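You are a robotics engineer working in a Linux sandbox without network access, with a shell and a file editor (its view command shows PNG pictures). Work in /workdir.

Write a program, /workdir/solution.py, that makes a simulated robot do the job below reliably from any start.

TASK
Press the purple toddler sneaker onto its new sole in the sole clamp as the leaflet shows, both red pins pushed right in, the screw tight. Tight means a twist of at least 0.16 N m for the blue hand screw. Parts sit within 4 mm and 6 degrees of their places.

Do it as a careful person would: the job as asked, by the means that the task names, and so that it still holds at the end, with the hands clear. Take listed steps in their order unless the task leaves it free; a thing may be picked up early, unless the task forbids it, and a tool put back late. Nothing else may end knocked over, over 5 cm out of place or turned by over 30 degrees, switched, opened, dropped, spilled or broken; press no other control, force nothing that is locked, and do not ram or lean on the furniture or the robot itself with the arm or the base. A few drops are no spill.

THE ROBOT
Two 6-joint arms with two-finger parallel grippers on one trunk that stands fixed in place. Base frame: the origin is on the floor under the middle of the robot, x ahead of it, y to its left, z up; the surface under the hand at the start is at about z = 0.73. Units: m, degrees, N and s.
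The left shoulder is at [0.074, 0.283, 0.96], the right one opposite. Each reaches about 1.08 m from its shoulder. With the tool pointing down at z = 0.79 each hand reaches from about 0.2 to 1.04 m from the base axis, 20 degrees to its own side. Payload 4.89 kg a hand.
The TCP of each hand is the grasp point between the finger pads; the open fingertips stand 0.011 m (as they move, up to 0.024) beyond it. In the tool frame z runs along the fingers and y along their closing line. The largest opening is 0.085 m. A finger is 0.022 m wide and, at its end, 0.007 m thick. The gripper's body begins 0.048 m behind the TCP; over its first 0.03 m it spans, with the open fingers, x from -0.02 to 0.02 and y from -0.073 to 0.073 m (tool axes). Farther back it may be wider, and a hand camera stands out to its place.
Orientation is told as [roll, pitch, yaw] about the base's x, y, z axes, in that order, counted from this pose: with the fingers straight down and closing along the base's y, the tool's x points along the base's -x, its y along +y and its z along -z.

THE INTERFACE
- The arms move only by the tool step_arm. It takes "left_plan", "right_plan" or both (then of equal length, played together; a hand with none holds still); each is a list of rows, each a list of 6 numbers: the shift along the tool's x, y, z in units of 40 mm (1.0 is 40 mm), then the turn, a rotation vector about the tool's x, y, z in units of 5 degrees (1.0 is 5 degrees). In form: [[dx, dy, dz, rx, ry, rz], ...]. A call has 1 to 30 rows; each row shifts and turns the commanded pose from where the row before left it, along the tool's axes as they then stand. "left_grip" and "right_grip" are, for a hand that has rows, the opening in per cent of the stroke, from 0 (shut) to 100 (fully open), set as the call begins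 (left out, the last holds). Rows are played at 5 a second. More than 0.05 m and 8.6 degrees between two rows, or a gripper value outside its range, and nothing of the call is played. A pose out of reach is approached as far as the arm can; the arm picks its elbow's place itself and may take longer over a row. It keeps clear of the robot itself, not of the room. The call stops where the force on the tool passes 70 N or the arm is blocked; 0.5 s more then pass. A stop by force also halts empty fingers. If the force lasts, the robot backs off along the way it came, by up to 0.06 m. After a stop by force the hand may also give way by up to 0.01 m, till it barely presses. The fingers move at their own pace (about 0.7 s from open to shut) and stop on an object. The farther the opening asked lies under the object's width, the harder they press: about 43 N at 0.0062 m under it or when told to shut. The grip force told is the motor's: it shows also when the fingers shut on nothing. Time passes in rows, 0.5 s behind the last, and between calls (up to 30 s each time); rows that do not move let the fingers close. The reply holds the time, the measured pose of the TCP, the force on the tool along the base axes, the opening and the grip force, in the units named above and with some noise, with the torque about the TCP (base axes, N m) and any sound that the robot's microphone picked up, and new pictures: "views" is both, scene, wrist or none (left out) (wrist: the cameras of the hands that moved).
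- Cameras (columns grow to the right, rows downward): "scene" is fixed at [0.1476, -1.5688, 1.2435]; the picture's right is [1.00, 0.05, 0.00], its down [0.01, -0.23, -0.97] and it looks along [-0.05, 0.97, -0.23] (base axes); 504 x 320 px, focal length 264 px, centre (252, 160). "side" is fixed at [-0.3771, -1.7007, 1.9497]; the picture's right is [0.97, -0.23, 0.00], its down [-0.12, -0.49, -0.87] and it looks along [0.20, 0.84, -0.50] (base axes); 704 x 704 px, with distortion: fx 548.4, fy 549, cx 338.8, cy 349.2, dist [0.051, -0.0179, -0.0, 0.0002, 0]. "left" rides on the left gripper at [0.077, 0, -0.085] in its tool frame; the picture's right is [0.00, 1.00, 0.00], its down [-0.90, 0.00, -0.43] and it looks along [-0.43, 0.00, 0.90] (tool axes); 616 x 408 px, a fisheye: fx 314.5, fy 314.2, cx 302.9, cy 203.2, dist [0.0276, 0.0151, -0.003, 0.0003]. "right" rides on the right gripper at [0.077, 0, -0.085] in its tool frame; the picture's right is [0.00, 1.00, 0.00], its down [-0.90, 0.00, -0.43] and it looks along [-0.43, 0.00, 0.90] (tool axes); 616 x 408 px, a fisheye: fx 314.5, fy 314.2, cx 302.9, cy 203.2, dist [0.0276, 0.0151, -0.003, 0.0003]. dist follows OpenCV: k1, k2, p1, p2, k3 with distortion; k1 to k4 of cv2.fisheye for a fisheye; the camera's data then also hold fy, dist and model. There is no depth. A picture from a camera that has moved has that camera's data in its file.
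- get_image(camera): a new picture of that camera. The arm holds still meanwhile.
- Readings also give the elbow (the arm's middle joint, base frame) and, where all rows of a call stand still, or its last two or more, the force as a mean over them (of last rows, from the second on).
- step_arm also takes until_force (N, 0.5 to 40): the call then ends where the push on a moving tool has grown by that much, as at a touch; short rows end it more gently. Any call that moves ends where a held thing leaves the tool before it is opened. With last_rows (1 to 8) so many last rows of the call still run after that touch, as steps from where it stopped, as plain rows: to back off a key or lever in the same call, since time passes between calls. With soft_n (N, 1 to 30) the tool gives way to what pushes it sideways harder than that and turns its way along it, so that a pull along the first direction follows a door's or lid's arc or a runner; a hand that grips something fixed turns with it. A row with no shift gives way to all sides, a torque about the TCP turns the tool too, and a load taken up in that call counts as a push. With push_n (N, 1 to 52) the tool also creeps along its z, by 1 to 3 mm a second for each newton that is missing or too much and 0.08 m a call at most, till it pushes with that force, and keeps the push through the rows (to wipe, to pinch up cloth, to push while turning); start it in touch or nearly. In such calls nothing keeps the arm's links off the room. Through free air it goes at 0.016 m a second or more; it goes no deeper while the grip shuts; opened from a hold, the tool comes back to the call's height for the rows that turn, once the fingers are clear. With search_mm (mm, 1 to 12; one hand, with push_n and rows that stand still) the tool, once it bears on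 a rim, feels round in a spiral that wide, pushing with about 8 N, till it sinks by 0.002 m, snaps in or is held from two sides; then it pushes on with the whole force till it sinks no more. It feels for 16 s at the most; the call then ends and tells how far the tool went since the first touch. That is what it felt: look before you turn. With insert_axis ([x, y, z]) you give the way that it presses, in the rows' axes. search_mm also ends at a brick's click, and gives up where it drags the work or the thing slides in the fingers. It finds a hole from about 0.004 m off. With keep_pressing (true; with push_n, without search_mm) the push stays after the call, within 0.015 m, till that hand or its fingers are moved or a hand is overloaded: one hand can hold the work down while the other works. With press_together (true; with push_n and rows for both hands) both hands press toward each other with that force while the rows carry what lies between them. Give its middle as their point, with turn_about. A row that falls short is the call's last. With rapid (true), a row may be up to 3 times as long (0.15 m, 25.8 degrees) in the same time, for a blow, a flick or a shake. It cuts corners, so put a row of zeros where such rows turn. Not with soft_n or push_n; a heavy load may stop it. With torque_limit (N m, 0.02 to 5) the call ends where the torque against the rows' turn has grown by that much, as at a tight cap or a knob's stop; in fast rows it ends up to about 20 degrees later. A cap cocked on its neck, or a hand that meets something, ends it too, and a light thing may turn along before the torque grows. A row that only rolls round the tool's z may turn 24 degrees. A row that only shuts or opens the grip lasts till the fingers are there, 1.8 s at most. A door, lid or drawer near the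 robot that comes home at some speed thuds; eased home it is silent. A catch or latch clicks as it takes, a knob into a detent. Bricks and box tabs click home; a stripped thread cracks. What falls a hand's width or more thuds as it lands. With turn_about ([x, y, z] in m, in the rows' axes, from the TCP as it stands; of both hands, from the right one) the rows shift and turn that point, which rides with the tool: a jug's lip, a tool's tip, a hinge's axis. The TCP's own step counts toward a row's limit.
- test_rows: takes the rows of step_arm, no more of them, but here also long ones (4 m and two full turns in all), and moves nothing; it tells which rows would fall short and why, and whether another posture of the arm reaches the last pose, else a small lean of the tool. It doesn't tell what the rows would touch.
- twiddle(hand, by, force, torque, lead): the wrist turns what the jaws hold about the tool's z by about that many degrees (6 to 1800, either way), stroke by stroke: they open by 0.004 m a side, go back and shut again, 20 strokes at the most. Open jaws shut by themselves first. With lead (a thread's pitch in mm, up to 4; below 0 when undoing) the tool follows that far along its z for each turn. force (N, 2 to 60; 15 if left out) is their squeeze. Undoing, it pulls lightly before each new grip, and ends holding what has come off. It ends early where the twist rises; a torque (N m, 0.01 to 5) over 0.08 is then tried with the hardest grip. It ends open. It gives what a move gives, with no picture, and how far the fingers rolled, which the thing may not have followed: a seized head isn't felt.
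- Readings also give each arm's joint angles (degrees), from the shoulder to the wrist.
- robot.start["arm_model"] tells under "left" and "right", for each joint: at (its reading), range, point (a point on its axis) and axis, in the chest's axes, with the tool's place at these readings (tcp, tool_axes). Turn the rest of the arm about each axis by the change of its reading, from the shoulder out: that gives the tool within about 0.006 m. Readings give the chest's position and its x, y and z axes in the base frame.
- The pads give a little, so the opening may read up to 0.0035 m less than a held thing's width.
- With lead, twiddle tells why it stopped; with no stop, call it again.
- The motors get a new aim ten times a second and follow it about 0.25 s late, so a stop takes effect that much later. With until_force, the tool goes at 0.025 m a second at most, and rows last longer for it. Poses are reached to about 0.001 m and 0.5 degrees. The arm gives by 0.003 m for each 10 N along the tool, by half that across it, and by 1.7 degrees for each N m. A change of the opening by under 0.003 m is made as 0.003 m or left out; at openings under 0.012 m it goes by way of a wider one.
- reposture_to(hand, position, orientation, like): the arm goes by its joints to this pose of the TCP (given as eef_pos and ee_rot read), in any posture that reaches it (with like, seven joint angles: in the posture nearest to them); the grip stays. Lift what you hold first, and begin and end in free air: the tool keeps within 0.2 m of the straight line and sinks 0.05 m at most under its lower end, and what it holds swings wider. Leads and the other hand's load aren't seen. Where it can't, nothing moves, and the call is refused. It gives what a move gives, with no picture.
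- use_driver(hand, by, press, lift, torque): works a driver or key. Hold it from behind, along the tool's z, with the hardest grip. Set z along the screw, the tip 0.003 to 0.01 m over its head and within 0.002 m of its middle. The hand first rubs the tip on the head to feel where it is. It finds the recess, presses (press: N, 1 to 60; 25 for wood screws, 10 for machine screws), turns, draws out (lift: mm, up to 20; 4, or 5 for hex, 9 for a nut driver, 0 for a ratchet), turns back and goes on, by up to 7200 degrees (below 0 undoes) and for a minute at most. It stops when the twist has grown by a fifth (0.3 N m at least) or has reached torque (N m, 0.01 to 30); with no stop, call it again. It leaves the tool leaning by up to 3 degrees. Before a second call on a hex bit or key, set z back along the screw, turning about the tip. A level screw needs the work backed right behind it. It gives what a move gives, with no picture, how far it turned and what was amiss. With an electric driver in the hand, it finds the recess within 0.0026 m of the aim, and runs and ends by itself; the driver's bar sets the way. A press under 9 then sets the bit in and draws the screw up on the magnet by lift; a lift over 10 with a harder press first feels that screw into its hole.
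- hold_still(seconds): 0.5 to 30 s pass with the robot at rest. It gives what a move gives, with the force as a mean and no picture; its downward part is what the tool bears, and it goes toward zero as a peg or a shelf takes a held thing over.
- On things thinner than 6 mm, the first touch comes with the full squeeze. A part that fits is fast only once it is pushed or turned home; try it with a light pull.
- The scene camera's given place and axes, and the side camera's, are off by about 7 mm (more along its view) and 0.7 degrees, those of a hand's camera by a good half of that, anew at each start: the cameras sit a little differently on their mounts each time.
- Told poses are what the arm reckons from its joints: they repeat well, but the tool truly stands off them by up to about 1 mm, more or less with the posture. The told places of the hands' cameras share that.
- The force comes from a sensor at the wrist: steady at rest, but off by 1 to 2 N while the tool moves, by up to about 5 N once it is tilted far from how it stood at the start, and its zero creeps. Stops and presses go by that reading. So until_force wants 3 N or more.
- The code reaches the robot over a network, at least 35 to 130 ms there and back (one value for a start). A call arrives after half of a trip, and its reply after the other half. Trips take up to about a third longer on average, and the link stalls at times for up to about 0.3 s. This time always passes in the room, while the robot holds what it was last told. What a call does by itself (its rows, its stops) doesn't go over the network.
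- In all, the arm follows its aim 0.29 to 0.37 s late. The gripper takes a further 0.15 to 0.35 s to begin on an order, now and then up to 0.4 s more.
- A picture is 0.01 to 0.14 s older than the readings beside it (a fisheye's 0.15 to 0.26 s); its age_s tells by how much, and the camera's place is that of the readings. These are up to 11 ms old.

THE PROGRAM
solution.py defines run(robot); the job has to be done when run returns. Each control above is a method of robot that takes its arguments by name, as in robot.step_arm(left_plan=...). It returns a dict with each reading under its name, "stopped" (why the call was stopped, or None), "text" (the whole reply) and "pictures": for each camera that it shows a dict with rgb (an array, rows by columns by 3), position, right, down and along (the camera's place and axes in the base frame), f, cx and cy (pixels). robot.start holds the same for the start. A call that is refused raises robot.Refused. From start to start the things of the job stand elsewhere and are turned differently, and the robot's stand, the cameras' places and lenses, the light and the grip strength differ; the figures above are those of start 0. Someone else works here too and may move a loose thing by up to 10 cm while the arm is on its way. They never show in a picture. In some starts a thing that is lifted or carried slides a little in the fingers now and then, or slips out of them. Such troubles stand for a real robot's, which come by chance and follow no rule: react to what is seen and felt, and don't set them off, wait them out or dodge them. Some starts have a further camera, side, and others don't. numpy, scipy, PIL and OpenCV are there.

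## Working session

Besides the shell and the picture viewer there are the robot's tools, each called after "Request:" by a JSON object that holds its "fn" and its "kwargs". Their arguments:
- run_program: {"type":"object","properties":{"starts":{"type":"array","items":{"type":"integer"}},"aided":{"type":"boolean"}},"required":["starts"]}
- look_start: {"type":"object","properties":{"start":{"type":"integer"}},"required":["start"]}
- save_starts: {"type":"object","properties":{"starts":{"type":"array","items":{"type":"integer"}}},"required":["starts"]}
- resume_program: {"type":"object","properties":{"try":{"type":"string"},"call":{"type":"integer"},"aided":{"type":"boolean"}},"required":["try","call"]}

Start 0 reads:
time: 0.0
left_eef_pos: [0.6696, 0.3484, 1.0689]
left_ee_rot: [0.0, 0.0, -0.1]
left_ft_force: [0.0, 0.0, 0.0]
left_ft_torque: [0.0, 0.0, 0.0]
left_gripper_width: 0.0851
left_finger_force: 0.0
left_joint angles: [-5.9, 15.2, 0.0, 83.5, 98.7, 90.0, -6.0]
left_elbow: [0.1718, 0.4251, 1.37]
right_eef_pos: [0.5739, -0.179, 1.1378]
right_ee_rot: [0.0, 0.0, 0.0]
right_ft_force: [0.0, 0.0, 0.0]
right_ft_torque: [0.0, 0.0, 0.0]
right_gripper_width: 0.0851
right_finger_force: 0.1
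right_joint angles: [11.5, 8.1, 0.0, 82.0, 90.1, 90.0, 11.5]
right_elbow: [0.117, -0.4009, 1.3809]
chest position: [0.0002, -0.0001, 0.96]
chest axes: [[1.0, -0.0002, 0.0], [0.0002, 1.0, 0.0], [0.0, 0.0, 1.0]]
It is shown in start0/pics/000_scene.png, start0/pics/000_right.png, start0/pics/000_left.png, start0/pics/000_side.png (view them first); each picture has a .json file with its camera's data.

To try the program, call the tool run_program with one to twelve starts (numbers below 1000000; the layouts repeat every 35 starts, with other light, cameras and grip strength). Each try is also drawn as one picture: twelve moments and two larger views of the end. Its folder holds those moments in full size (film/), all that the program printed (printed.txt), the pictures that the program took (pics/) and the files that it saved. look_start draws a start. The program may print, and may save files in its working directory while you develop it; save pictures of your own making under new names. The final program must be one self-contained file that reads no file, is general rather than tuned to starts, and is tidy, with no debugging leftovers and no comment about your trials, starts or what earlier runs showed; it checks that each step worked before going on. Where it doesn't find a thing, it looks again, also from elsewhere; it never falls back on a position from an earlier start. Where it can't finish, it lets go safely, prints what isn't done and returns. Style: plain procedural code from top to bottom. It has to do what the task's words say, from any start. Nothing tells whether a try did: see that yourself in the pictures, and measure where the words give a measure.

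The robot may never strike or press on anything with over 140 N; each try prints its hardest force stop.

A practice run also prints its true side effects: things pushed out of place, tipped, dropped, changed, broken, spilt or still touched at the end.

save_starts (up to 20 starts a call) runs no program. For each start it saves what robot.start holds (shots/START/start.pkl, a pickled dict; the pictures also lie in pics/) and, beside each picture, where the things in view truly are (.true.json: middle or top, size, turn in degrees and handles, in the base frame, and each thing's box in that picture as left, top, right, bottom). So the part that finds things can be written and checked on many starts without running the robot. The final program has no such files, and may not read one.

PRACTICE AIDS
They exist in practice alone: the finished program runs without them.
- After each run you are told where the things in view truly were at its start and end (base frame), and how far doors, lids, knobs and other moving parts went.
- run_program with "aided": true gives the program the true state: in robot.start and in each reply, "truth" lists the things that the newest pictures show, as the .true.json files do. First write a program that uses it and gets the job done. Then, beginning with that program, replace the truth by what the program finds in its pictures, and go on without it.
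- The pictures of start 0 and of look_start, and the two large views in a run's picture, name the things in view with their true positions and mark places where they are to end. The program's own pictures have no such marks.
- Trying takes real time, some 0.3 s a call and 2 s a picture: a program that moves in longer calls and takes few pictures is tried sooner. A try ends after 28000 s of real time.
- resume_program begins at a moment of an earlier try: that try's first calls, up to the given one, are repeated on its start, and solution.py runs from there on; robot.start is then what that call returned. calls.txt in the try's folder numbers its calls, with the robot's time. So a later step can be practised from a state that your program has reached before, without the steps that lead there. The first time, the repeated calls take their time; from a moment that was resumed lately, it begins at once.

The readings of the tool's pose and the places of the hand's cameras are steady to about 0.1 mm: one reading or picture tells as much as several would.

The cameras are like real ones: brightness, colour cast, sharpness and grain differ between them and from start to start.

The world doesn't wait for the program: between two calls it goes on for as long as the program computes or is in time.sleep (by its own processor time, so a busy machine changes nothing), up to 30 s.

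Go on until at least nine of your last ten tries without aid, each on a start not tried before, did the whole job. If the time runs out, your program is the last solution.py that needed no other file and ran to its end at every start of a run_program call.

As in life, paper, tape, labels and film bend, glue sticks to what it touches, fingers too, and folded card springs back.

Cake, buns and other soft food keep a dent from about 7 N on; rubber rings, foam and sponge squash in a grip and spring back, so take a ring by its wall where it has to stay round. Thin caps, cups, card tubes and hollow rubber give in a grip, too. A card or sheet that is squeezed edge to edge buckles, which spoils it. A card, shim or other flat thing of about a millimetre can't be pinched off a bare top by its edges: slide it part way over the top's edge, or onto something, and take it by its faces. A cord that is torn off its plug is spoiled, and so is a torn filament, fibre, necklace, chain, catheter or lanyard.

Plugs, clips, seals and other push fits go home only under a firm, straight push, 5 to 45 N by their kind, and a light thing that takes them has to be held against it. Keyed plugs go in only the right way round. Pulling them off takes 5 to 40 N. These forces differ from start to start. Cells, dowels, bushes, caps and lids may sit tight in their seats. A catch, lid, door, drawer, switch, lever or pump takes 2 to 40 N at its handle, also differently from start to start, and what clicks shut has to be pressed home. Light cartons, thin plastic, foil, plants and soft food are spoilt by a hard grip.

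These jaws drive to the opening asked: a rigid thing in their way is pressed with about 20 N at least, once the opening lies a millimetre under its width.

```bash
cd /workdir; ls -laR . | head -50; cat start0/pics/*.json; nproc; free -g
```

```text
.:
total 16
drwxr-xr-x  4 agent agent 4096 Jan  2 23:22 .
drwxr-xr-x 22 root  root  4096 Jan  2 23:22 ..
drwxr-xr-x  2 agent agent 4096 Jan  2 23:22 pics
drwxr-xr-x  3 agent agent 4096 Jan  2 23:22 start0

./pics:
total 8
drwxr-xr-x 2 agent agent 4096 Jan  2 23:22 .
drwxr-xr-x 4 agent agent 4096 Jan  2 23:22 ..

./start0:
total 12
drwxr-xr-x 3 agent agent 4096 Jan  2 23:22 .
drwxr-xr-x 4 agent agent 4096 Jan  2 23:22 ..
drwxr-xr-x 2 agent agent 4096 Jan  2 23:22 pics

./start0/pics:
total 1676
drwxr-xr-x 2 agent agent   4096 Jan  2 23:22 .
drwxr-xr-x 3 agent agent   4096 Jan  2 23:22 ..
-rw-r--r-- 1 agent agent    269 Jan  1  1970 000_left.json
-rw-r--r-- 1 agent agent 391229 Jan  1  1970 000_left.png
-rw-r--r-- 1 agent agent    265 Jan  1  1970 000_right.json
-rw-r--r-- 1 agent agent 375066 Jan  1  1970 000_right.png
-rw-r--r-- 1 agent agent    198 Jan  1  1970 000_scene.json
-rw-r--r-- 1 agent agent 253198 Jan  1  1970 000_scene.png
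-rw-r--r-- 1 agent agent    274 Jan  1  1970 000_side.json
-rw-r--r-- 1 agent agent 664933 Jan  1  1970 000_side.png
{"position": [0.5927, 0.348, 1.1543], "right": [0.0013, 1.0, 0.0007], "down": [0.9025, -0.0015, 0.4306], "along": [0.4306, 0.0001, -0.9025], "f": 314.5, "cx": 302.9, "cy": 203.2, "fy": 314.2, "dist": [0.0276, 0.0151, -0.003, 0.0003], "model": "fisheye", "age_s": 0.215}{"position": [0.4968, -0.1776, 1.222], "right": [0.001, 1.0, 0.0006], "down": [0.9028, -0.0012, 0.43], "along": [0.43, 0.0001, -0.9028], "f": 314.5, "cx": 302.9, "cy": 203.2, "fy": 314.2, "dist": [0.0276, 0.0151, -0.003, 0.0003], "model": "fisheye", "age_s": 0.211}{"position": [0.1476, -1.5688, 1.2435], "right": [0.9986, 0.0526, 0.0], "down": [0.0122, -0.2321, -0.9726], "along": [-0.0512, 0.9713, -0.2324], "f": 264.0, "cx": 252.0, "cy": 160.0, "age_s": 0.084}{"position": [-0.3771, -1.7007, 1.9497], "right": [0.9723, -0.2336, 0.0], "down": [-0.1166, -0.4851, -0.8666], "along": [0.2025, 0.8427, -0.4989], "f": 548.4, "cx": 338.8, "cy": 349.2, "fy": 549.0, "dist": [0.051, -0.0179, -0.0, 0.0002, 0], "model": "radial", "age_s": 0.09}2
               total        used        free      shared  buff/cache   available
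Mem:               3           0           3           0           0           3
Swap:              0           0           0
```

View /workdir/start0/pics/000_scene.png

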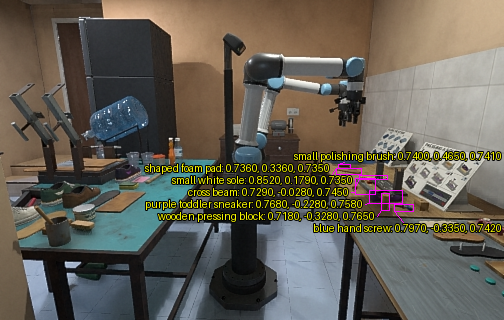

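View /workdir/start0/pics/000_right.png

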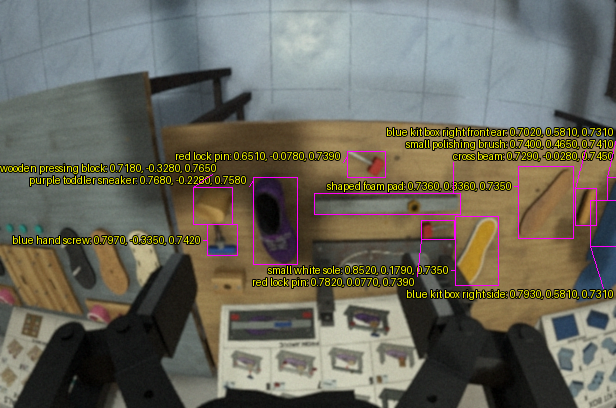

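View /workdir/start0/pics/000_left.png

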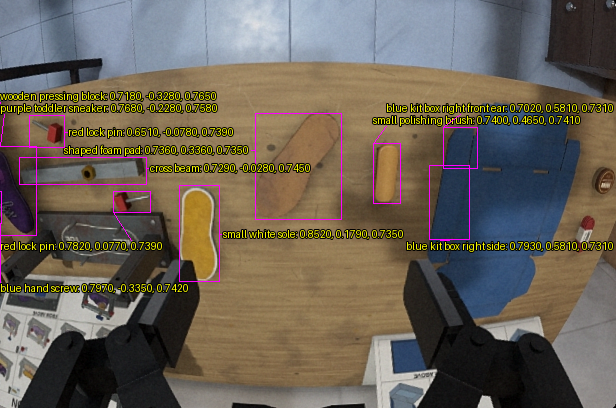

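View /workdir/start0/pics/000_side.png

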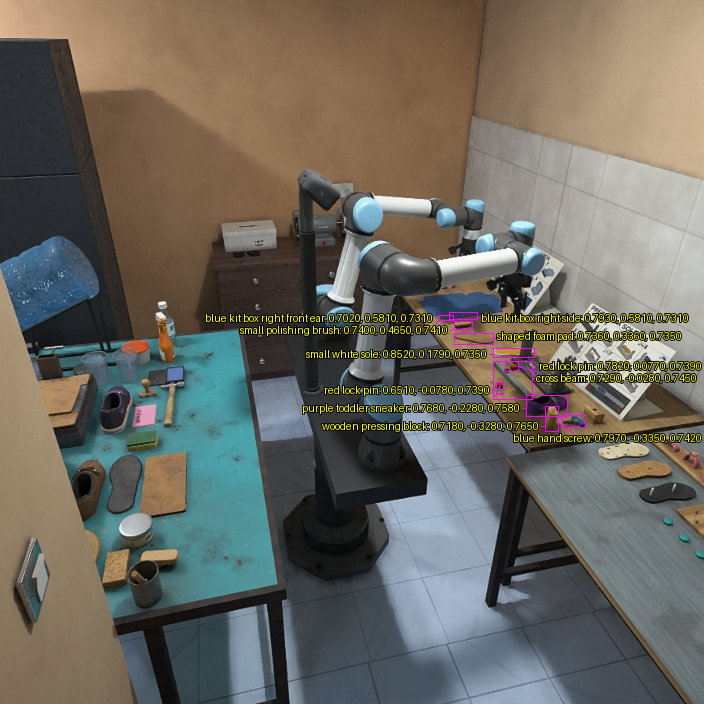

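Request:
{"fn": "save_starts", "kwargs": {"starts": [0,1,2,3,4,5,6,7,8,9,10,11,12,13,14,15,16,17,18,19]}}

```text
shots/0: start.pkl, pics/000_scene.true.json, pics/000_right.true.json, pics/000_left.true.json, pics/000_side.true.json
shots/1: start.pkl, pics/000_scene.true.json, pics/000_right.true.json, pics/000_left.true.json, pics/000_side.true.json
shots/2: start.pkl, pics/000_scene.true.json, pics/000_right.true.json, pics/000_left.true.json, pics/000_side.true.json
shots/3: start.pkl, pics/000_scene.true.json, pics/000_right.true.json, pics/000_left.true.json, pics/000_side.true.json
shots/4: start.pkl, pics/000_scene.true.json, pics/000_right.true.json, pics/000_left.true.json, pics/000_side.true.json
shots/5: start.pkl, pics/000_scene.true.json, pics/000_right.true.json, pics/000_left.true.json, pics/000_side.true.json
shots/6: start.pkl, pics/000_scene.true.json, pics/000_right.true.json, pics/000_left.true.json, pics/000_side.true.json
shots/7: start.pkl, pics/000_scene.true.json, pics/000_right.true.json, pics/000_left.true.json, pics/000_side.true.json
shots/8: start.pkl, pics/000_scene.true.json, pics/000_right.true.json, pics/000_left.true.json, pics/000_side.true.json
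shots/9: start.pkl, pics/000_scene.true.json, pics/000_right.true.json, pics/000_left.true.json, pics/000_side.true.json
shots/10: start.pkl, pics/000_scene.true.json, pics/000_right.true.json, pics/000_left.true.json, pics/000_side.true.json
shots/11: start.pkl, pics/000_scene.true.json, pics/000_right.true.json, pics/000_left.true.json, pics/000_side.true.json
shots/12: start.pkl, pics/000_scene.true.json, pics/000_right.true.json, pics/000_left.true.json, pics/000_side.true.json
shots/13: start.pkl, pics/000_scene.true.json, pics/000_right.true.json, pics/000_left.true.json, pics/000_side.true.json
shots/14: start.pkl, pics/000_scene.true.json, pics/000_right.true.json, pics/000_left.true.json, pics/000_side.true.json
shots/15: start.pkl, pics/000_scene.true.json, pics/000_right.true.json, pics/000_left.true.json, pics/000_side.true.json
shots/16: start.pkl, pics/000_scene.true.json, pics/000_right.true.json, pics/000_left.true.json, pics/000_side.true.json
shots/17: start.pkl, pics/000_scene.true.json, pics/000_right.true.json, pics/000_left.true.json, pics/000_side.true.json
shots/18: start.pkl, pics/000_scene.true.json, pics/000_right.true.json, pics/000_left.true.json, pics/000_side.true.json
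shots/19: start.pkl, pics/000_scene.true.json, pics/000_right.true.json, pics/000_left.true.json, pics/000_side.true.json
```

```bash
cd /workdir; ls -R shots/0; for f in shots/0/pics/*right*.true.json; do echo $f; cat $f; done; python3 -V; python3 -c "import cv2, scipy, numpy; print(cv2.__version__, scipy.__version__, numpy.__version__)"; pip list 2>/dev/null
```

```text
shots/0:
pics
start.pkl

shots/0/pics:
000_left.json
000_left.png
000_left.true.json
000_right.json
000_right.png
000_right.true.json
000_scene.json
000_scene.png
000_scene.true.json
000_side.json
000_side.png
000_side.true.json
shots/0/pics/000_right.true.json
{"time_s": 0.0, "things": [{"name": "shaped foam pad", "centre": [0.736, 0.336, 0.735], "size": [0.178, 0.067, 0.01], "yaw": -34.0, "tilt": 0, "foot_top_z": [0.73, 0.74], "box": [518, 166, 573, 238]}, {"name": "small white sole", "centre": [0.852, 0.179, 0.735], "size": [0.178, 0.067, 0.01], "yaw": -10.0, "tilt": 0, "foot_top_z": [0.73, 0.74], "box": [455, 216, 498, 285]}, {"name": "purple toddler sneaker", "centre": [0.768, -0.228, 0.758], "size": [0.176, 0.064, 0.057], "yaw": 8.0, "tilt": 0, "foot_top_z": [0.73, 0.787], "box": [253, 177, 297, 264]}, {"name": "wooden pressing block", "centre": [0.718, -0.328, 0.765], "size": [0.052, 0.027, 0.07], "yaw": -111.0, "tilt": 0, "foot_top_z": [0.73, 0.8], "box": [193, 187, 232, 224]}, {"name": "cross beam", "centre": [0.729, -0.028, 0.745], "size": [0.262, 0.025, 0.031], "yaw": -89.0, "tilt": 0, "foot_top_z": [0.73, 0.761], "box": [314, 193, 460, 214]}, {"name": "red lock pin", "centre": [0.782, 0.077, 0.739], "size": [0.028, 0.065, 0.018], "yaw": 10.0, "tilt": 0, "foot_top_z": [0.73, 0.748], "box": [421, 220, 454, 239]}, {"name": "red lock pin", "centre": [0.651, -0.078, 0.739], "size": [0.028, 0.065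, 0.018], "yaw": 152.0, "tilt": 0, "foot_top_z": [0.73, 0.748], "box": [347, 151, 385, 177]}, {"name": "blue hand screw", "centre": [0.797, -0.335, 0.742], "size": [0.056, 0.022, 0.073], "yaw": 92.0, "tilt": 97, "foot_top_z": [0.727, 0.757], "box": [207, 224, 237, 255]}, {"name": "small polishing brush", "centre": [0.74, 0.465, 0.741], "size": [0.086, 0.03, 0.022], "yaw": 0.0, "tilt": 0, "foot_top_z": [0.73, 0.752], "box": [575, 188, 596, 225]}, {"name": "blue kit box right front ear", "centre": [0.702, 0.581, 0.731], "handles": [[0.679, 0.585, 0.731]], "moves": "turns", "axis": [0.0, 1.0, 0.0], "pivot": [0.73, 0.58, 0.731], "now": -0.0, "shut_open": [90.0, 0.0], "box": [607, 177, 625, 200]}, {"name": "blue kit box right side", "centre": [0.793, 0.581, 0.731], "moves": "turns", "axis": [-1.0, 0.0, 0.0], "pivot": [0.793, 0.603, 0.731], "now": 0.0, "shut_open": [90.0, 0.0], "box": [590, 200, 617, 246]}]}Python 3.13.15
4.12.0 1.16.1 2.3.5
```

Request:
{"fn": "save_starts", "kwargs": {"starts": [20,21,22,23,24,25,26,27,28,29,30,31,32,33,34,35,36,37,38,39]}}

```text
shots/20: start.pkl, pics/000_scene.true.json, pics/000_right.true.json, pics/000_left.true.json, pics/000_side.true.json
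shots/21: start.pkl, pics/000_scene.true.json, pics/000_right.true.json, pics/000_left.true.json, pics/000_side.true.json
shots/22: start.pkl, pics/000_scene.true.json, pics/000_right.true.json, pics/000_left.true.json, pics/000_side.true.json
shots/23: start.pkl, pics/000_scene.true.json, pics/000_right.true.json, pics/000_left.true.json, pics/000_side.true.json
shots/24: start.pkl, pics/000_scene.true.json, pics/000_right.true.json, pics/000_left.true.json, pics/000_side.true.json
shots/25: start.pkl, pics/000_scene.true.json, pics/000_right.true.json, pics/000_left.true.json, pics/000_side.true.json
shots/26: start.pkl, pics/000_scene.true.json, pics/000_right.true.json, pics/000_left.true.json, pics/000_side.true.json
shots/27: start.pkl, pics/000_scene.true.json, pics/000_right.true.json, pics/000_left.true.json, pics/000_side.true.json
shots/28: start.pkl, pics/000_scene.true.json, pics/000_right.true.json, pics/000_left.true.json, pics/000_side.true.json
shots/29: start.pkl, pics/000_scene.true.json, pics/000_right.true.json, pics/000_left.true.json, pics/000_side.true.json
shots/30: start.pkl, pics/000_scene.true.json, pics/000_right.true.json, pics/000_left.true.json, pics/000_side.true.json
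shots/31: start.pkl, pics/000_scene.true.json, pics/000_right.true.json, pics/000_left.true.json, pics/000_side.true.json
shots/32: start.pkl, pics/000_scene.true.json, pics/000_right.true.json, pics/000_left.true.json, pics/000_side.true.json
shots/33: start.pkl, pics/000_scene.true.json, pics/000_right.true.json, pics/000_left.true.json, pics/000_side.true.json
shots/34: start.pkl, pics/000_scene.true.json, pics/000_right.true.json, pics/000_left.true.json, pics/000_side.true.json
shots/35: start.pkl, pics/000_scene.true.json, pics/000_right.true.json, pics/000_left.true.json, pics/000_side.true.json
shots/36: start.pkl, pics/000_scene.true.json, pics/000_right.true.json, pics/000_left.true.json, pics/000_side.true.json
shots/37: start.pkl, pics/000_scene.true.json, pics/000_right.true.json, pics/000_left.true.json, pics/000_side.true.json
shots/38: start.pkl, pics/000_scene.true.json, pics/000_right.true.json, pics/000_left.true.json, pics/000_side.true.json
shots/39: start.pkl, pics/000_scene.true.json, pics/000_right.true.json, pics/000_left.true.json, pics/000_side.true.json
```

```bash
cd /workdir; python3 - <<'E'
import pickle, json, glob
s=pickle.load(open('shots/0/start.pkl','rb'))
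for k,v in s.items():
    if k=='pictures':
        for c,p in v.items(): print(c,{a:(b if a!='rgb' else b.shape) for a,b in p.items()})
    else: print(k,repr(v))
for i in range(20):
    seen={}
    for f in glob.glob(f'shots/{i}/pics/*.true.json'):
        for t in json.load(open(f))['things']:
            seen[(t['name'],tuple(t.get('centre',t.get('top',[]))))]=t
    s=pickle.load(open(f'shots/{i}/start.pkl','rb'))
    print('==',i,s['left_eef_pos'],s['right_eef_pos'],s['chest position'], list(s['pictures']))
    for k,t in sorted(seen.items()):
        print('  ',{a:b for a,b in t.items() if a in('name','centre','size','yaw','tilt')}.values())
E
```

```text
stopped None
text 'time: 0.0\nleft_eef_pos: [0.6696, 0.3484, 1.0689]\nleft_ee_rot: [0.0, 0.0, -0.1]\nleft_ft_force: [0.0, 0.0, 0.0]\nleft_ft_torque: [0.0, 0.0, 0.0]\nleft_gripper_width: 0.0851\nleft_finger_force: 0.0\nleft_joint angles: [-5.9, 15.2, 0.0, 83.5, 98.7, 90.0, -6.0]\nleft_elbow: [0.1718, 0.4251, 1.37]\nright_eef_pos: [0.5739, -0.179, 1.1378]\nright_ee_rot: [0.0, 0.0, 0.0]\nright_ft_force: [0.0, 0.0, 0.0]\nright_ft_torque: [0.0, 0.0, 0.0]\nright_gripper_width: 0.0851\nright_finger_force: 0.1\nright_joint angles: [11.5, 8.1, 0.0, 82.0, 90.1, 90.0, 11.5]\nright_elbow: [0.117, -0.4009, 1.3809]\nchest position: [0.0002, -0.0001, 0.96]\nchest axes: [[1.0, -0.0002, 0.0], [0.0002, 1.0, 0.0], [0.0, 0.0, 1.0]]'
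time 0.0
left_eef_pos [0.6696, 0.3484, 1.0689]
left_ee_rot [0.0, 0.0, -0.1]
left_ft_force [0.0, 0.0, 0.0]
left_ft_torque [0.0, 0.0, 0.0]
left_gripper_width 0.0851
left_finger_force 0.0
left_joint angles [-5.9, 15.2, 0.0, 83.5, 98.7, 90.0, -6.0]
left_elbow [0.1718, 0.4251, 1.37]
right_eef_pos [0.5739, -0.179, 1.1378]
right_ee_rot [0.0, 0.0, 0.0]
right_ft_force [0.0, 0.0, 0.0]
right_ft_torque [0.0, 0.0, 0.0]
right_gripper_width 0.0851
right_finger_force 0.1
right_joint angles [11.5, 8.1, 0.0, 82.0, 90.1, 90.0, 11.5]
right_elbow [0.117, -0.4009, 1.3809]
chest position [0.0002, -0.0001, 0.96]
chest axes [[1.0, -0.0002, 0.0], [0.0002, 1.0, 0.0], [0.0, 0.0, 1.0]]
scene {'position': array([ 0.1476, -1.5688,  1.2435]), 'right': array([0.9986, 0.0526, 0.    ]), 'down': array([ 0.0122, -0.2321, -0.9726]), 'along': array([-0.0512,  0.9713, -0.2324]), 'f': 264.0, 'cx': 252.0, 'cy': 160.0, 'age_s': 0.084, 'rgb': (320, 504, 3)}
right {'position': array([ 0.4968, -0.1776,  1.222 ]), 'right': array([1.e-03, 1.e+00, 6.e-04]), 'down': array([ 0.9028, -0.0012,  0.43  ]), 'along': array([ 4.300e-01,  1.000e-04, -9.028e-01]), 'f': 314.5, 'cx': 302.9, 'cy': 203.2, 'fy': 314.2, 'dist': array([ 0.0276,  0.0151, -0.003 ,  0.0003]), 'model': 'fisheye', 'age_s': 0.211, 'rgb': (408, 616, 3)}
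left {'position': array([0.5927, 0.348 , 1.1543]), 'right': array([1.3e-03, 1.0e+00, 7.0e-04]), 'down': array([ 0.9025, -0.0015,  0.4306]), 'along': array([ 4.306e-01,  1.000e-04, -9.025e-01]), 'f': 314.5, 'cx': 302.9, 'cy': 203.2, 'fy': 314.2, 'dist': array([ 0.0276,  0.0151, -0.003 ,  0.0003]), 'model': 'fisheye', 'age_s': 0.215, 'rgb': (408, 616, 3)}
side {'position': array([-0.3771, -1.7007,  1.9497]), 'right': array([ 0.9723, -0.2336,  0.    ]), 'down': array([-0.1166, -0.4851, -0.8666]), 'along': array([ 0.2025,  0.8427, -0.4989]), 'f': 548.4, 'cx': 338.8, 'cy': 349.2, 'fy': 549.0, 'dist': array([ 0.051 , -0.0179, -0.    ,  0.0002,  0.    ]), 'model': 'radial', 'age_s': 0.09, 'rgb': (704, 704, 3)}
arm_model {'left': {'at': [-5.92, 15.23, 0.0, 83.45, 98.69, 90.0, -5.98], 'range': [[-170.0, 170.0], [-95.0, 112.0], [0.0, 0.0], [2.0, 164.0], [-66.0, 273.0], [-170.0, 170.0], [-175.0, 175.0]], 'point': [[0.06, 0.42, 0.0], [0.0742, 0.2827, 0.0], [0.0742, 0.2827, 0.0], [0.1718, 0.4245, 0.4101], [0.5572, 0.4645, 0.3509], [0.5703, 0.3382, 0.3509], [0.6698, 0.3485, 0.2509]], 'axis': [[0.0, 0.0, -1.0], [-0.1031, 0.9947, 0.0], [0.0, 0.0, 0.0], [-0.1031, 0.9947, 0.0], [0.1031, -0.9947, 0.0], [0.9947, 0.1031, 0.0002], [-0.0002, -0.0001, 1.0]], 'slides': [False, False, False, False, False, False, False], 'tcp': [0.6698, 0.3485, 0.1089], 'tool_axes': [[-1.0, 0.001, -0.0002], [0.001, 1.0, 0.0001], [0.0002, 0.0001, -1.0]]}, 'right': {'at': [11.49, 8.11, 0.0, 82.02, 90.11, 90.0, 11.53], 'range': [[-170.0, 170.0], [-95.0, 112.0], [0.0, 0.0], [2.0, 164.0], [-66.0, 273.0], [-170.0, 170.0], [-175.0, 175.0]], 'point': [[0.06, -0.42, 0.0], [0.0325, -0.2848, 0.0], [0.0325, -0.2848, 0.0], [0.1174, -0.4012, 0.4207], [0.5015, -0.3231, 0.4198], [0.4762, -0.1986, 0.4198], [0.5741, -0.1787, 0.3198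]], 'axis': [[0.0, 0.0, 1.0], [-0.1993, 0.9799, 0.0], [0.0, 0.0, 0.0], [-0.1993, 0.9799, 0.0], [0.1993, -0.9799, 0.0], [-0.9799, -0.1993, 0.0005], [-0.0005, 0.0, -1.0]], 'slides': [False, False, False, False, False, False, False], 'tcp': [0.5741, -0.1787, 0.1777], 'tool_axes': [[-1.0, 0.0005, 0.0005], [0.0005, 1.0, 0.0], [-0.0005, 0.0, -1.0]]}}
== 0 [0.6696, 0.3484, 1.0689] [0.5739, -0.179, 1.1378] [0.0002, -0.0001, 0.96] ['scene', 'right', 'left', 'side']
   dict_values(['blue hand screw', [0.797, -0.335, 0.742], [0.056, 0.022, 0.073], 92.0, 97])
   dict_values(['blue kit box right front ear', [0.702, 0.581, 0.731]])
   dict_values(['blue kit box right side', [0.793, 0.581, 0.731]])
   dict_values(['cross beam', [0.729, -0.028, 0.745], [0.262, 0.025, 0.031], -89.0, 0])
   dict_values(['purple toddler sneaker', [0.768, -0.228, 0.758], [0.176, 0.064, 0.057], 8.0, 0])
   dict_values(['red lock pin', [0.651, -0.078, 0.739], [0.028, 0.065, 0.018], 152.0, 0])
   dict_values(['red lock pin', [0.782, 0.077, 0.739], [0.028, 0.065, 0.018], 10.0, 0])
   dict_values(['shaped foam pad', [0.736, 0.336, 0.735], [0.178, 0.067, 0.01], -34.0, 0])
   dict_values(['small polishing brush', [0.74, 0.465, 0.741], [0.086, 0.03, 0.022], 0.0, 0])
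   dict_values(['small white sole', [0.852, 0.179, 0.735], [0.178, 0.067, 0.01], -10.0, 0])
   dict_values(['wooden pressing block', [0.718, -0.328, 0.765], [0.052, 0.027, 0.07], -111.0, 0])
== 1 [0.6387, 0.2985, 1.0896] [0.5328, -0.1732, 1.1098] [0.0001, -0.0, 0.96] ['scene', 'right', 'left', 'side']
   dict_values(['blue hand screw', [0.96, -0.268, 0.742], [0.056, 0.022, 0.073], -49.0, 97])
   dict_values(['cross beam', [0.706, 0.043, 0.745], [0.262, 0.025, 0.031], -109.0, 0])
   dict_values(['purple toddler sneaker', [0.8, -0.175, 0.758], [0.176, 0.064, 0.057], 0.0, 0])
   dict_values(['red lock pin', [0.65, -0.189, 0.739], [0.028, 0.065, 0.018], -99.0, 0])
   dict_values(['red lock pin', [0.665, 0.279, 0.739], [0.028, 0.065, 0.018], -27.0, 0])
   dict_values(['shaped foam pad', [0.834, 0.317, 0.735], [0.178, 0.067, 0.01], 0.0, 0])
   dict_values(['small polishing brush', [0.74, 0.515, 0.741], [0.086, 0.03, 0.022], 0.0, 0])
   dict_values(['small white sole', [0.829, 0.231, 0.735], [0.178, 0.067, 0.01], 2.0, 0])
   dict_values(['wooden pressing block', [0.698, -0.276, 0.765], [0.052, 0.027, 0.07], -17.0, 0])
== 2 [0.6128, 0.2299, 1.1332] [0.5296, -0.1832, 1.1346] [-0.0, 0.0001, 0.9599] ['scene', 'right', 'left', 'side']
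   dict_values(['blue hand screw', [0.932, -0.311, 0.742], [0.056, 0.022, 0.073], 178.0, 97])
   dict_values(['cross beam', [0.742, -0.037, 0.745], [0.262, 0.025, 0.031], -83.0, 0])
   dict_values(['purple toddler sneaker', [0.764, -0.235, 0.758], [0.176, 0.064, 0.057], 11.0, 0])
   dict_values(['red lock pin', [0.647, 0.099, 0.739], [0.028, 0.065, 0.018], -140.0, 0])
   dict_values(['red lock pin', [0.654, -0.098, 0.739], [0.028, 0.065, 0.018], -145.0, 0])
   dict_values(['shaped foam pad', [0.653, 0.272, 0.735], [0.178, 0.067, 0.01], -88.0, 0])
   dict_values(['small white sole', [0.796, 0.223, 0.735], [0.178, 0.067, 0.01], 3.0, 0])
   dict_values(['wooden pressing block', [0.94, -0.138, 0.765], [0.052, 0.027, 0.07], -61.0, 0])
== 3 [0.6756, 0.3079, 1.0772] [0.6587, -0.3603, 1.0436] [-0.0, -0.0002, 0.96] ['scene', 'right', 'left', 'side']
   dict_values(['blue hand screw', [0.854, -0.412, 0.742], [0.056, 0.022, 0.073], -169.0, 97])
   dict_values(['blue kit box right front ear', [0.702, 0.581, 0.731]])
   dict_values(['cross beam', [0.701, -0.034, 0.745], [0.262, 0.025, 0.031], -137.0, 0])
   dict_values(['left cream footbed', [0.875, -0.51, 0.734], [0.174, 0.07, 0.009], 0.0, 0])
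   dict_values(['purple toddler sneaker', [0.767, -0.262, 0.758], [0.176, 0.064, 0.057], 86.0, 0])
   dict_values(['red lock pin', [0.662, -0.205, 0.739], [0.028, 0.065, 0.018], 45.0, 0])
   dict_values(['red lock pin', [0.662, 0.188, 0.739], [0.028, 0.065, 0.018], -140.0, 0])
   dict_values(['shaped foam pad', [0.744, 0.345, 0.735], [0.178, 0.067, 0.01], -176.0, 0])
   dict_values(['small polishing brush', [0.74, 0.465, 0.741], [0.086, 0.03, 0.022], 0.0, 0])
   dict_values(['small white sole', [0.885, 0.213, 0.735], [0.178, 0.067, 0.01], 170.0, 0])
   dict_values(['wooden pressing block', [0.656, -0.277, 0.765], [0.052, 0.027, 0.07], -164.0, 0])
== 4 [0.5743, 0.1957, 1.0579] [0.6392, -0.2737, 1.0675] [0.0003, 0.0003, 0.96] ['scene', 'right', 'left', 'side']
   dict_values(['blue hand screw', [0.955, -0.336, 0.742], [0.056, 0.022, 0.073], 116.0, 97])
   dict_values(['cross beam', [0.682, -0.021, 0.745], [0.262, 0.025, 0.031], 78.0, 0])
   dict_values(['purple toddler sneaker', [0.826, -0.303, 0.758], [0.176, 0.064, 0.057], -85.0, 0])
   dict_values(['red lock pin', [0.669, 0.186, 0.739], [0.028, 0.065, 0.018], -53.0, 0])
   dict_values(['red lock pin', [0.702, -0.274, 0.739], [0.028, 0.065, 0.018], -78.0, 0])
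   dict_values(['shaped foam pad', [0.86, 0.323, 0.735], [0.178, 0.067, 0.01], 27.0, 0])
   dict_values(['small polishing brush', [0.74, 0.465, 0.741], [0.086, 0.03, 0.022], 0.0, 0])
   dict_values(['small white sole', [0.838, 0.182, 0.735], [0.178, 0.067, 0.01], 13.0, 0])
   dict_values(['wooden pressing block', [0.767, -0.147, 0.765], [0.052, 0.027, 0.07], 128.0, 0])
== 5 [0.49, 0.2719, 1.1353] [0.5174, -0.2155, 1.1176] [-0.0, -0.0, 0.9599] ['scene', 'right', 'left', 'side']
   dict_values(['blue hand screw', [0.83, -0.299, 0.742], [0.056, 0.022, 0.073], 161.0, 97])
   dict_values(['cross beam', [0.703, 0.041, 0.745], [0.262, 0.025, 0.031], -90.0, 0])
   dict_values(['purple toddler sneaker', [0.806, -0.167, 0.758], [0.176, 0.064, 0.057], -4.0, 0])
   dict_values(['red lock pin', [0.637, -0.013, 0.739], [0.028, 0.065, 0.018], 116.0, 0])
   dict_values(['red lock pin', [0.755, 0.096, 0.739], [0.028, 0.065, 0.018], -166.0, 0])
   dict_values(['shaped foam pad', [0.768, 0.379, 0.735], [0.178, 0.067, 0.01], -47.0, 0])
   dict_values(['small white sole', [0.812, 0.233, 0.735], [0.178, 0.067, 0.01], 4.0, 0])
   dict_values(['wooden pressing block', [0.966, -0.28, 0.765], [0.052, 0.027, 0.07], 20.0, 0])
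== 6 [0.607, 0.2408, 1.0796] [0.6007, -0.2107, 1.066] [-0.0002, -0.0001, 0.9601] ['scene', 'right', 'left', 'side']
   dict_values(['blue hand screw', [1.07, -0.241, 0.742], [0.056, 0.022, 0.073], 159.0, 97])
   dict_values(['cross beam', [0.698, 0.003, 0.745], [0.262, 0.025, 0.031], -85.0, 0])
   dict_values(['purple toddler sneaker', [0.921, -0.223, 0.758], [0.176, 0.064, 0.057], 21.0, 0])
   dict_values(['red lock pin', [0.762, -0.188, 0.739], [0.028, 0.065, 0.018], 147.0, 0])
   dict_values(['red lock pin', [0.782, 0.103, 0.739], [0.028, 0.065, 0.018], -42.0, 0])
   dict_values(['shaped foam pad', [0.88, 0.351, 0.735], [0.178, 0.067, 0.01], -164.0, 0])
   dict_values(['small polishing brush', [0.74, 0.465, 0.741], [0.086, 0.03, 0.022], 0.0, 0])
   dict_values(['small white sole', [0.787, 0.196, 0.735], [0.178, 0.067, 0.01], -2.0, 0])
   dict_values(['wooden pressing block', [0.803, -0.361, 0.765], [0.052, 0.027, 0.07], -59.0, 0])
== 7 [0.6349, 0.3036, 1.0703] [0.6457, -0.319, 1.0871] [-0.0001, -0.0, 0.9599] ['scene', 'right', 'left', 'side']
   dict_values(['blue hand screw', [0.979, -0.31, 0.742], [0.056, 0.022, 0.073], -109.0, 97])
   dict_values(['blue kit box right front ear', [0.702, 0.581, 0.731]])
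   dict_values(['cross beam', [0.96, 0.12, 0.745], [0.262, 0.025, 0.031], -99.0, 0])
   dict_values(['purple toddler sneaker', [0.722, -0.163, 0.758], [0.176, 0.064, 0.057], 85.0, 0])
   dict_values(['red lock pin', [0.632, -0.196, 0.739], [0.028, 0.065, 0.018], -151.0, 0])
   dict_values(['red lock pin', [0.736, 0.007, 0.739], [0.028, 0.065, 0.018], -113.0, 0])
   dict_values(['shaped foam pad', [0.848, 0.365, 0.735], [0.178, 0.067, 0.01], 17.0, 0])
   dict_values(['small polishing brush', [0.74, 0.465, 0.741], [0.086, 0.03, 0.022], 0.0, 0])
   dict_values(['small white sole', [0.783, 0.191, 0.735], [0.178, 0.067, 0.01], 8.0, 0])
   dict_values(['wooden pressing block', [0.716, -0.299, 0.765], [0.052, 0.027, 0.07], 14.0, 0])
== 8 [0.5195, 0.2106, 1.1292] [0.5206, -0.208, 1.0796] [-0.0001, 0.0002, 0.96] ['scene', 'right', 'left', 'side']
   dict_values(['blue hand screw', [0.962, -0.328, 0.742], [0.056, 0.022, 0.073], 121.0, 97])
   dict_values(['cross beam', [0.726, -0.03, 0.745], [0.262, 0.025, 0.031], 71.0, 0])
   dict_values(['purple toddler sneaker', [0.754, -0.235, 0.758], [0.176, 0.064, 0.057], -6.0, 0])
   dict_values(['red lock pin', [0.602, 0.114, 0.739], [0.028, 0.065, 0.018], 23.0, 0])
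   dict_values(['red lock pin', [0.634, -0.068, 0.739], [0.028, 0.065, 0.018], -5.0, 0])
   dict_values(['shaped foam pad', [0.762, 0.351, 0.735], [0.178, 0.067, 0.01], -159.0, 0])
   dict_values(['small white sole', [0.744, 0.175, 0.735], [0.178, 0.067, 0.01], 15.0, 0])
   dict_values(['wooden pressing block', [0.895, -0.219, 0.765], [0.052, 0.027, 0.07], 161.0, 0])
== 9 [0.6235, 0.1887, 1.0398] [0.5125, -0.2284, 1.064] [0.0001, -0.0, 0.96] ['scene', 'right', 'left', 'side']
   dict_values(['blue hand screw', [0.831, -0.398, 0.742], [0.056, 0.022, 0.073], -177.0, 97])
   dict_values(['cross beam', [0.712, 0.01, 0.745], [0.262, 0.025, 0.031], -92.0, 0])
   dict_values(['purple toddler sneaker', [0.699, -0.256, 0.758], [0.176, 0.064, 0.057], -140.0, 0])
   dict_values(['red lock pin', [0.644, 0.079, 0.739], [0.028, 0.065, 0.018], -115.0, 0])
   dict_values(['red lock pin', [0.645, -0.087, 0.739], [0.028, 0.065, 0.018], -41.0, 0])
   dict_values(['shaped foam pad', [0.76, 0.336, 0.735], [0.178, 0.067, 0.01], 14.0, 0])
   dict_values(['small polishing brush', [0.74, 0.465, 0.741], [0.086, 0.03, 0.022], 0.0, 0])
   dict_values(['small white sole', [0.791, 0.193, 0.735], [0.178, 0.067, 0.01], -1.0, 0])
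   dict_values(['wooden pressing block', [0.885, -0.215, 0.765], [0.052, 0.027, 0.07], 111.0, 0])
== 10 [0.6325, 0.2153, 1.0956] [0.534, -0.1702, 1.0596] [-0.0002, -0.0001, 0.96] ['scene', 'right', 'left', 'side']
   dict_values(['blue hand screw', [0.808, -0.382, 0.742], [0.056, 0.022, 0.073], 117.0, 97])
   dict_values(['cross beam', [0.77, -0.029, 0.745], [0.262, 0.025, 0.031], -94.0, 0])
   dict_values(['purple toddler sneaker', [0.795, -0.219, 0.758], [0.176, 0.064, 0.057], 0.0, 0])
   dict_values(['red lock pin', [0.653, -0.106, 0.739], [0.028, 0.065, 0.018], -14.0, 0])
   dict_values(['red lock pin', [0.653, 0.159, 0.739], [0.028, 0.065, 0.018], -122.0, 0])
   dict_values(['shaped foam pad', [0.746, 0.384, 0.735], [0.178, 0.067, 0.01], -179.0, 0])
   dict_values(['small polishing brush', [0.74, 0.465, 0.741], [0.086, 0.03, 0.022], 0.0, 0])
   dict_values(['small white sole', [0.825, 0.232, 0.735], [0.178, 0.067, 0.01], 22.0, 0])
   dict_values(['wooden pressing block', [0.636, -0.279, 0.765], [0.052, 0.027, 0.07], -68.0, 0])
== 11 [0.6626, 0.3322, 1.095] [0.5868, -0.3107, 1.0892] [-0.0002, -0.0001, 0.9599] ['scene', 'right', 'left', 'side']
   dict_values(['blue hand screw', [1.069, -0.29, 0.742], [0.056, 0.022, 0.073], -6.0, 97])
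   dict_values(['blue kit box right front ear', [0.702, 0.581, 0.731]])
   dict_values(['cross beam', [0.747, -0.022, 0.745], [0.262, 0.025, 0.031], -89.0, 0])
   dict_values(['purple toddler sneaker', [0.766, -0.251, 0.758], [0.176, 0.064, 0.057], 20.0, 0])
   dict_values(['red lock pin', [0.662, -0.037, 0.739], [0.028, 0.065, 0.018], 74.0, 0])
   dict_values(['red lock pin', [0.662, 0.033, 0.739], [0.028, 0.065, 0.018], 82.0, 0])
   dict_values(['shaped foam pad', [0.778, 0.342, 0.735], [0.178, 0.067, 0.01], -27.0, 0])
   dict_values(['small polishing brush', [0.74, 0.465, 0.741], [0.086, 0.03, 0.022], 0.0, 0])
   dict_values(['small white sole', [0.8, 0.185, 0.735], [0.178, 0.067, 0.01], 0.0, 0])
   dict_values(['wooden pressing block', [0.972, -0.24, 0.765], [0.052, 0.027, 0.07], 68.0, 0])
== 12 [0.6192, 0.1719, 1.0727] [0.5804, -0.2033, 1.0513] [-0.0, -0.0002, 0.9601] ['scene', 'right', 'left', 'side']
   dict_values(['blue hand screw', [0.997, -0.311, 0.742], [0.056, 0.022, 0.073], -121.0, 97])
   dict_values(['cross beam', [0.682, -0.031, 0.745], [0.262, 0.025, 0.031], -84.0, 0])
   dict_values(['purple toddler sneaker', [0.83, -0.221, 0.758], [0.176, 0.064, 0.057], 4.0, 0])
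   dict_values(['red lock pin', [0.652, -0.218, 0.739], [0.028, 0.065, 0.018], -178.0, 0])
   dict_values(['red lock pin', [0.662, 0.151, 0.739], [0.028, 0.065, 0.018], 71.0, 0])
   dict_values(['shaped foam pad', [0.786, 0.343, 0.735], [0.178, 0.067, 0.01], -165.0, 0])
   dict_values(['small white sole', [0.884, 0.203, 0.735], [0.178, 0.067, 0.01], -159.0, 0])
   dict_values(['wooden pressing block', [0.684, -0.33, 0.765], [0.052, 0.027, 0.07], -78.0, 0])
== 13 [0.5418, 0.2532, 1.0938] [0.5187, -0.2122, 1.0673] [-0.0001, -0.0, 0.96] ['scene', 'right', 'left', 'side']
   dict_values(['blue hand screw', [0.776, -0.379, 0.742], [0.056, 0.022, 0.073], 92.0, 97])
   dict_values(['cross beam', [0.746, -0.075, 0.745], [0.262, 0.025, 0.031], -90.0, 0])
   dict_values(['purple toddler sneaker', [0.753, -0.287, 0.758], [0.176, 0.064, 0.057], -10.0, 0])
   dict_values(['red lock pin', [0.686, -0.034, 0.739], [0.028, 0.065, 0.018], -19.0, 0])
   dict_values(['red lock pin', [0.759, 0.234, 0.739], [0.028, 0.065, 0.018], -107.0, 0])
   dict_values(['shaped foam pad', [0.959, 0.288, 0.735], [0.178, 0.067, 0.01], -82.0, 0])
   dict_values(['small polishing brush', [0.74, 0.415, 0.741], [0.086, 0.03, 0.022], 0.0, 0])
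   dict_values(['small white sole', [0.8, 0.135, 0.735], [0.178, 0.067, 0.01], 0.0, 0])
   dict_values(['wooden pressing block', [0.652, -0.164, 0.765], [0.052, 0.027, 0.07], -31.0, 0])
== 14 [0.5161, 0.219, 1.1217] [0.4995, -0.2539, 1.1445] [0.0, 0.0, 0.9601] ['scene', 'right', 'left', 'side']
   dict_values(['blue hand screw', [0.977, -0.278, 0.742], [0.056, 0.022, 0.073], 14.0, 97])
   dict_values(['cross beam', [0.678, -0.038, 0.745], [0.262, 0.025, 0.031], 85.0, 0])
   dict_values(['purple toddler sneaker', [0.798, -0.278, 0.758], [0.176, 0.064, 0.057], -69.0, 0])
   dict_values(['red lock pin', [0.659, -0.278, 0.739], [0.028, 0.065, 0.018], -145.0, 0])
   dict_values(['red lock pin', [0.749, 0.057, 0.739], [0.028, 0.065, 0.018], 149.0, 0])
   dict_values(['shaped foam pad', [0.916, 0.352, 0.735], [0.178, 0.067, 0.01], -1.0, 0])
   dict_values(['small white sole', [0.856, 0.193, 0.735], [0.178, 0.067, 0.01], -8.0, 0])
   dict_values(['wooden pressing block', [0.96, -0.154, 0.765], [0.052, 0.027, 0.07], 19.0, 0])
== 15 [0.5147, 0.222, 1.0551] [0.5369, -0.1612, 1.1042] [0.0001, -0.0001, 0.96] ['scene', 'right', 'left', 'side']
   dict_values(['blue hand screw', [0.989, -0.143, 0.742], [0.056, 0.022, 0.073], 173.0, 97])
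   dict_values(['cross beam', [0.808, 0.268, 0.745], [0.262, 0.025, 0.031], 174.0, 0])
   dict_values(['purple toddler sneaker', [0.766, -0.21, 0.758], [0.176, 0.064, 0.057], 173.0, 0])
   dict_values(['red lock pin', [0.646, 0.18, 0.739], [0.028, 0.065, 0.018], 3.0, 0])
   dict_values(['red lock pin', [0.7, -0.038, 0.739], [0.028, 0.065, 0.018], -142.0, 0])
   dict_values(['shaped foam pad', [0.91, 0.417, 0.735], [0.178, 0.067, 0.01], 18.0, 0])
   dict_values(['small white sole', [0.807, 0.174, 0.735], [0.178, 0.067, 0.01], 7.0, 0])
   dict_values(['wooden pressing block', [0.736, -0.313, 0.765], [0.052, 0.027, 0.07], -48.0, 0])
== 16 [0.5345, 0.1682, 1.0534] [0.5934, -0.265, 1.1296] [-0.0001, -0.0001, 0.9601] ['scene', 'right', 'left', 'side']
   dict_values(['blue hand screw', [0.777, -0.319, 0.742], [0.056, 0.022, 0.073], 67.0, 97])
   dict_values(['cross beam', [0.74, -0.019, 0.745], [0.262, 0.025, 0.031], -82.0, 0])
   dict_values(['purple toddler sneaker', [0.788, -0.213, 0.758], [0.176, 0.064, 0.057], 2.0, 0])
   dict_values(['red lock pin', [0.652, -0.056, 0.739], [0.028, 0.065, 0.018], -118.0, 0])
   dict_values(['red lock pin', [0.662, -0.358, 0.739], [0.028, 0.065, 0.018], -154.0, 0])
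   dict_values(['shaped foam pad', [0.856, 0.342, 0.735], [0.178, 0.067, 0.01], -178.0, 0])
   dict_values(['small white sole', [0.882, 0.2, 0.735], [0.178, 0.067, 0.01], -8.0, 0])
   dict_values(['wooden pressing block', [0.962, -0.134, 0.765], [0.052, 0.027, 0.07], 95.0, 0])
== 17 [0.6482, 0.2073, 1.0577] [0.5618, -0.3146, 1.0528] [0.0001, 0.0, 0.96] ['scene', 'right', 'left', 'side']
   dict_values(['blue hand screw', [0.976, -0.26, 0.742], [0.056, 0.022, 0.073], 85.0, 97])
   dict_values(['cross beam', [0.697, -0.034, 0.745], [0.262, 0.025, 0.031], 68.0, 0])
   dict_values(['purple toddler sneaker', [0.805, -0.232, 0.758], [0.176, 0.064, 0.057], 3.0, 0])
   dict_values(['red lock pin', [0.653, -0.21, 0.739], [0.028, 0.065, 0.018], -70.0, 0])
   dict_values(['red lock pin', [0.734, 0.204, 0.739], [0.028, 0.065, 0.018], -144.0, 0])
   dict_values(['shaped foam pad', [0.776, 0.35, 0.735], [0.178, 0.067, 0.01], -150.0, 0])
   dict_values(['small polishing brush', [0.74, 0.465, 0.741], [0.086, 0.03, 0.022], 0.0, 0])
   dict_values(['small white sole', [0.947, 0.215, 0.735], [0.178, 0.067, 0.01], -5.0, 0])
   dict_values(['wooden pressing block', [0.985, -0.11, 0.765], [0.052, 0.027, 0.07], -128.0, 0])
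== 18 [0.5351, 0.1668, 1.1439] [0.523, -0.3531, 1.1156] [-0.0001, -0.0, 0.9601] ['scene', 'right', 'left', 'side']
   dict_values(['blue hand screw', [0.864, -0.358, 0.742], [0.056, 0.022, 0.073], -125.0, 97])
   dict_values(['cross beam', [0.757, -0.017, 0.745], [0.262, 0.025, 0.031], -92.0, 0])
   dict_values(['purple toddler sneaker', [0.794, -0.245, 0.758], [0.176, 0.064, 0.057], 2.0, 0])
   dict_values(['red lock pin', [0.652, 0.036, 0.739], [0.028, 0.065, 0.018], 82.0, 0])
   dict_values(['red lock pin', [0.697, -0.347, 0.739], [0.028, 0.065, 0.018], 62.0, 0])
   dict_values(['shaped foam pad', [0.729, 0.271, 0.735], [0.178, 0.067, 0.01], 6.0, 0])
   dict_values(['small white sole', [0.747, 0.174, 0.735], [0.178, 0.067, 0.01], 2.0, 0])
   dict_values(['wooden pressing block', [0.684, -0.094, 0.765], [0.052, 0.027, 0.07], -22.0, 0])
== 19 [0.5672, 0.2805, 1.1354] [0.587, -0.2082, 1.0679] [0.0001, -0.0002, 0.9599] ['scene', 'right', 'left', 'side']
   dict_values(['blue hand screw', [1.047, -0.305, 0.742], [0.056, 0.022, 0.073], 177.0, 97])
   dict_values(['cross beam', [0.728, -0.031, 0.745], [0.262, 0.025, 0.031], 92.0, 0])
   dict_values(['purple toddler sneaker', [0.721, -0.261, 0.758], [0.176, 0.064, 0.057], -175.0, 0])
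   dict_values(['red lock pin', [0.649, -0.016, 0.739], [0.028, 0.065, 0.018], 80.0, 0])
   dict_values(['red lock pin', [0.688, 0.157, 0.739], [0.028, 0.065, 0.018], 174.0, 0])
   dict_values(['shaped foam pad', [0.756, 0.332, 0.735], [0.178, 0.067, 0.01], 95.0, 0])
   dict_values(['small white sole', [0.854, 0.179, 0.735], [0.178, 0.067, 0.01], 173.0, 0])
   dict_values(['wooden pressing block', [0.864, -0.229, 0.765], [0.052, 0.027, 0.07], -54.0, 0])
```

```bash
cd /workdir; mkdir -p v; cat > mont.py <<'E'
import sys, cv2, numpy as np
# usage: mont.py out cols scale files...
out, cols, sc = sys.argv[1], int(sys.argv[2]), float(sys.argv[3])
ims=[]
for f in sys.argv[4:]:
    im=cv2.imread(f); im=cv2.resize(im,None,fx=sc,fy=sc,interpolation=cv2.INTER_CUBIC if sc>1 else cv2.INTER_AREA)
    cv2.putText(im,f[-34:],(2,12),0,0.42,(0,255,255),1); ims.append(im)
h=max(i.shape[0] for i in ims); w=max(i.shape[1] for i in ims)
rows=(len(ims)+cols-1)//cols
M=np.zeros((rows*h,cols*w,3),np.uint8)
for k,i in enumerate(ims): M[k//cols*h:k//cols*h+i.shape[0],k%cols*w:k%cols*w+i.shape[1]]=i
cv2.imwrite(out,M)
E
python3 mont.py v/a.png 3 1 shots/{0,1,2,3,4,7,8,13,15}/pics/000_right.png
```

```text
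(no output)
```

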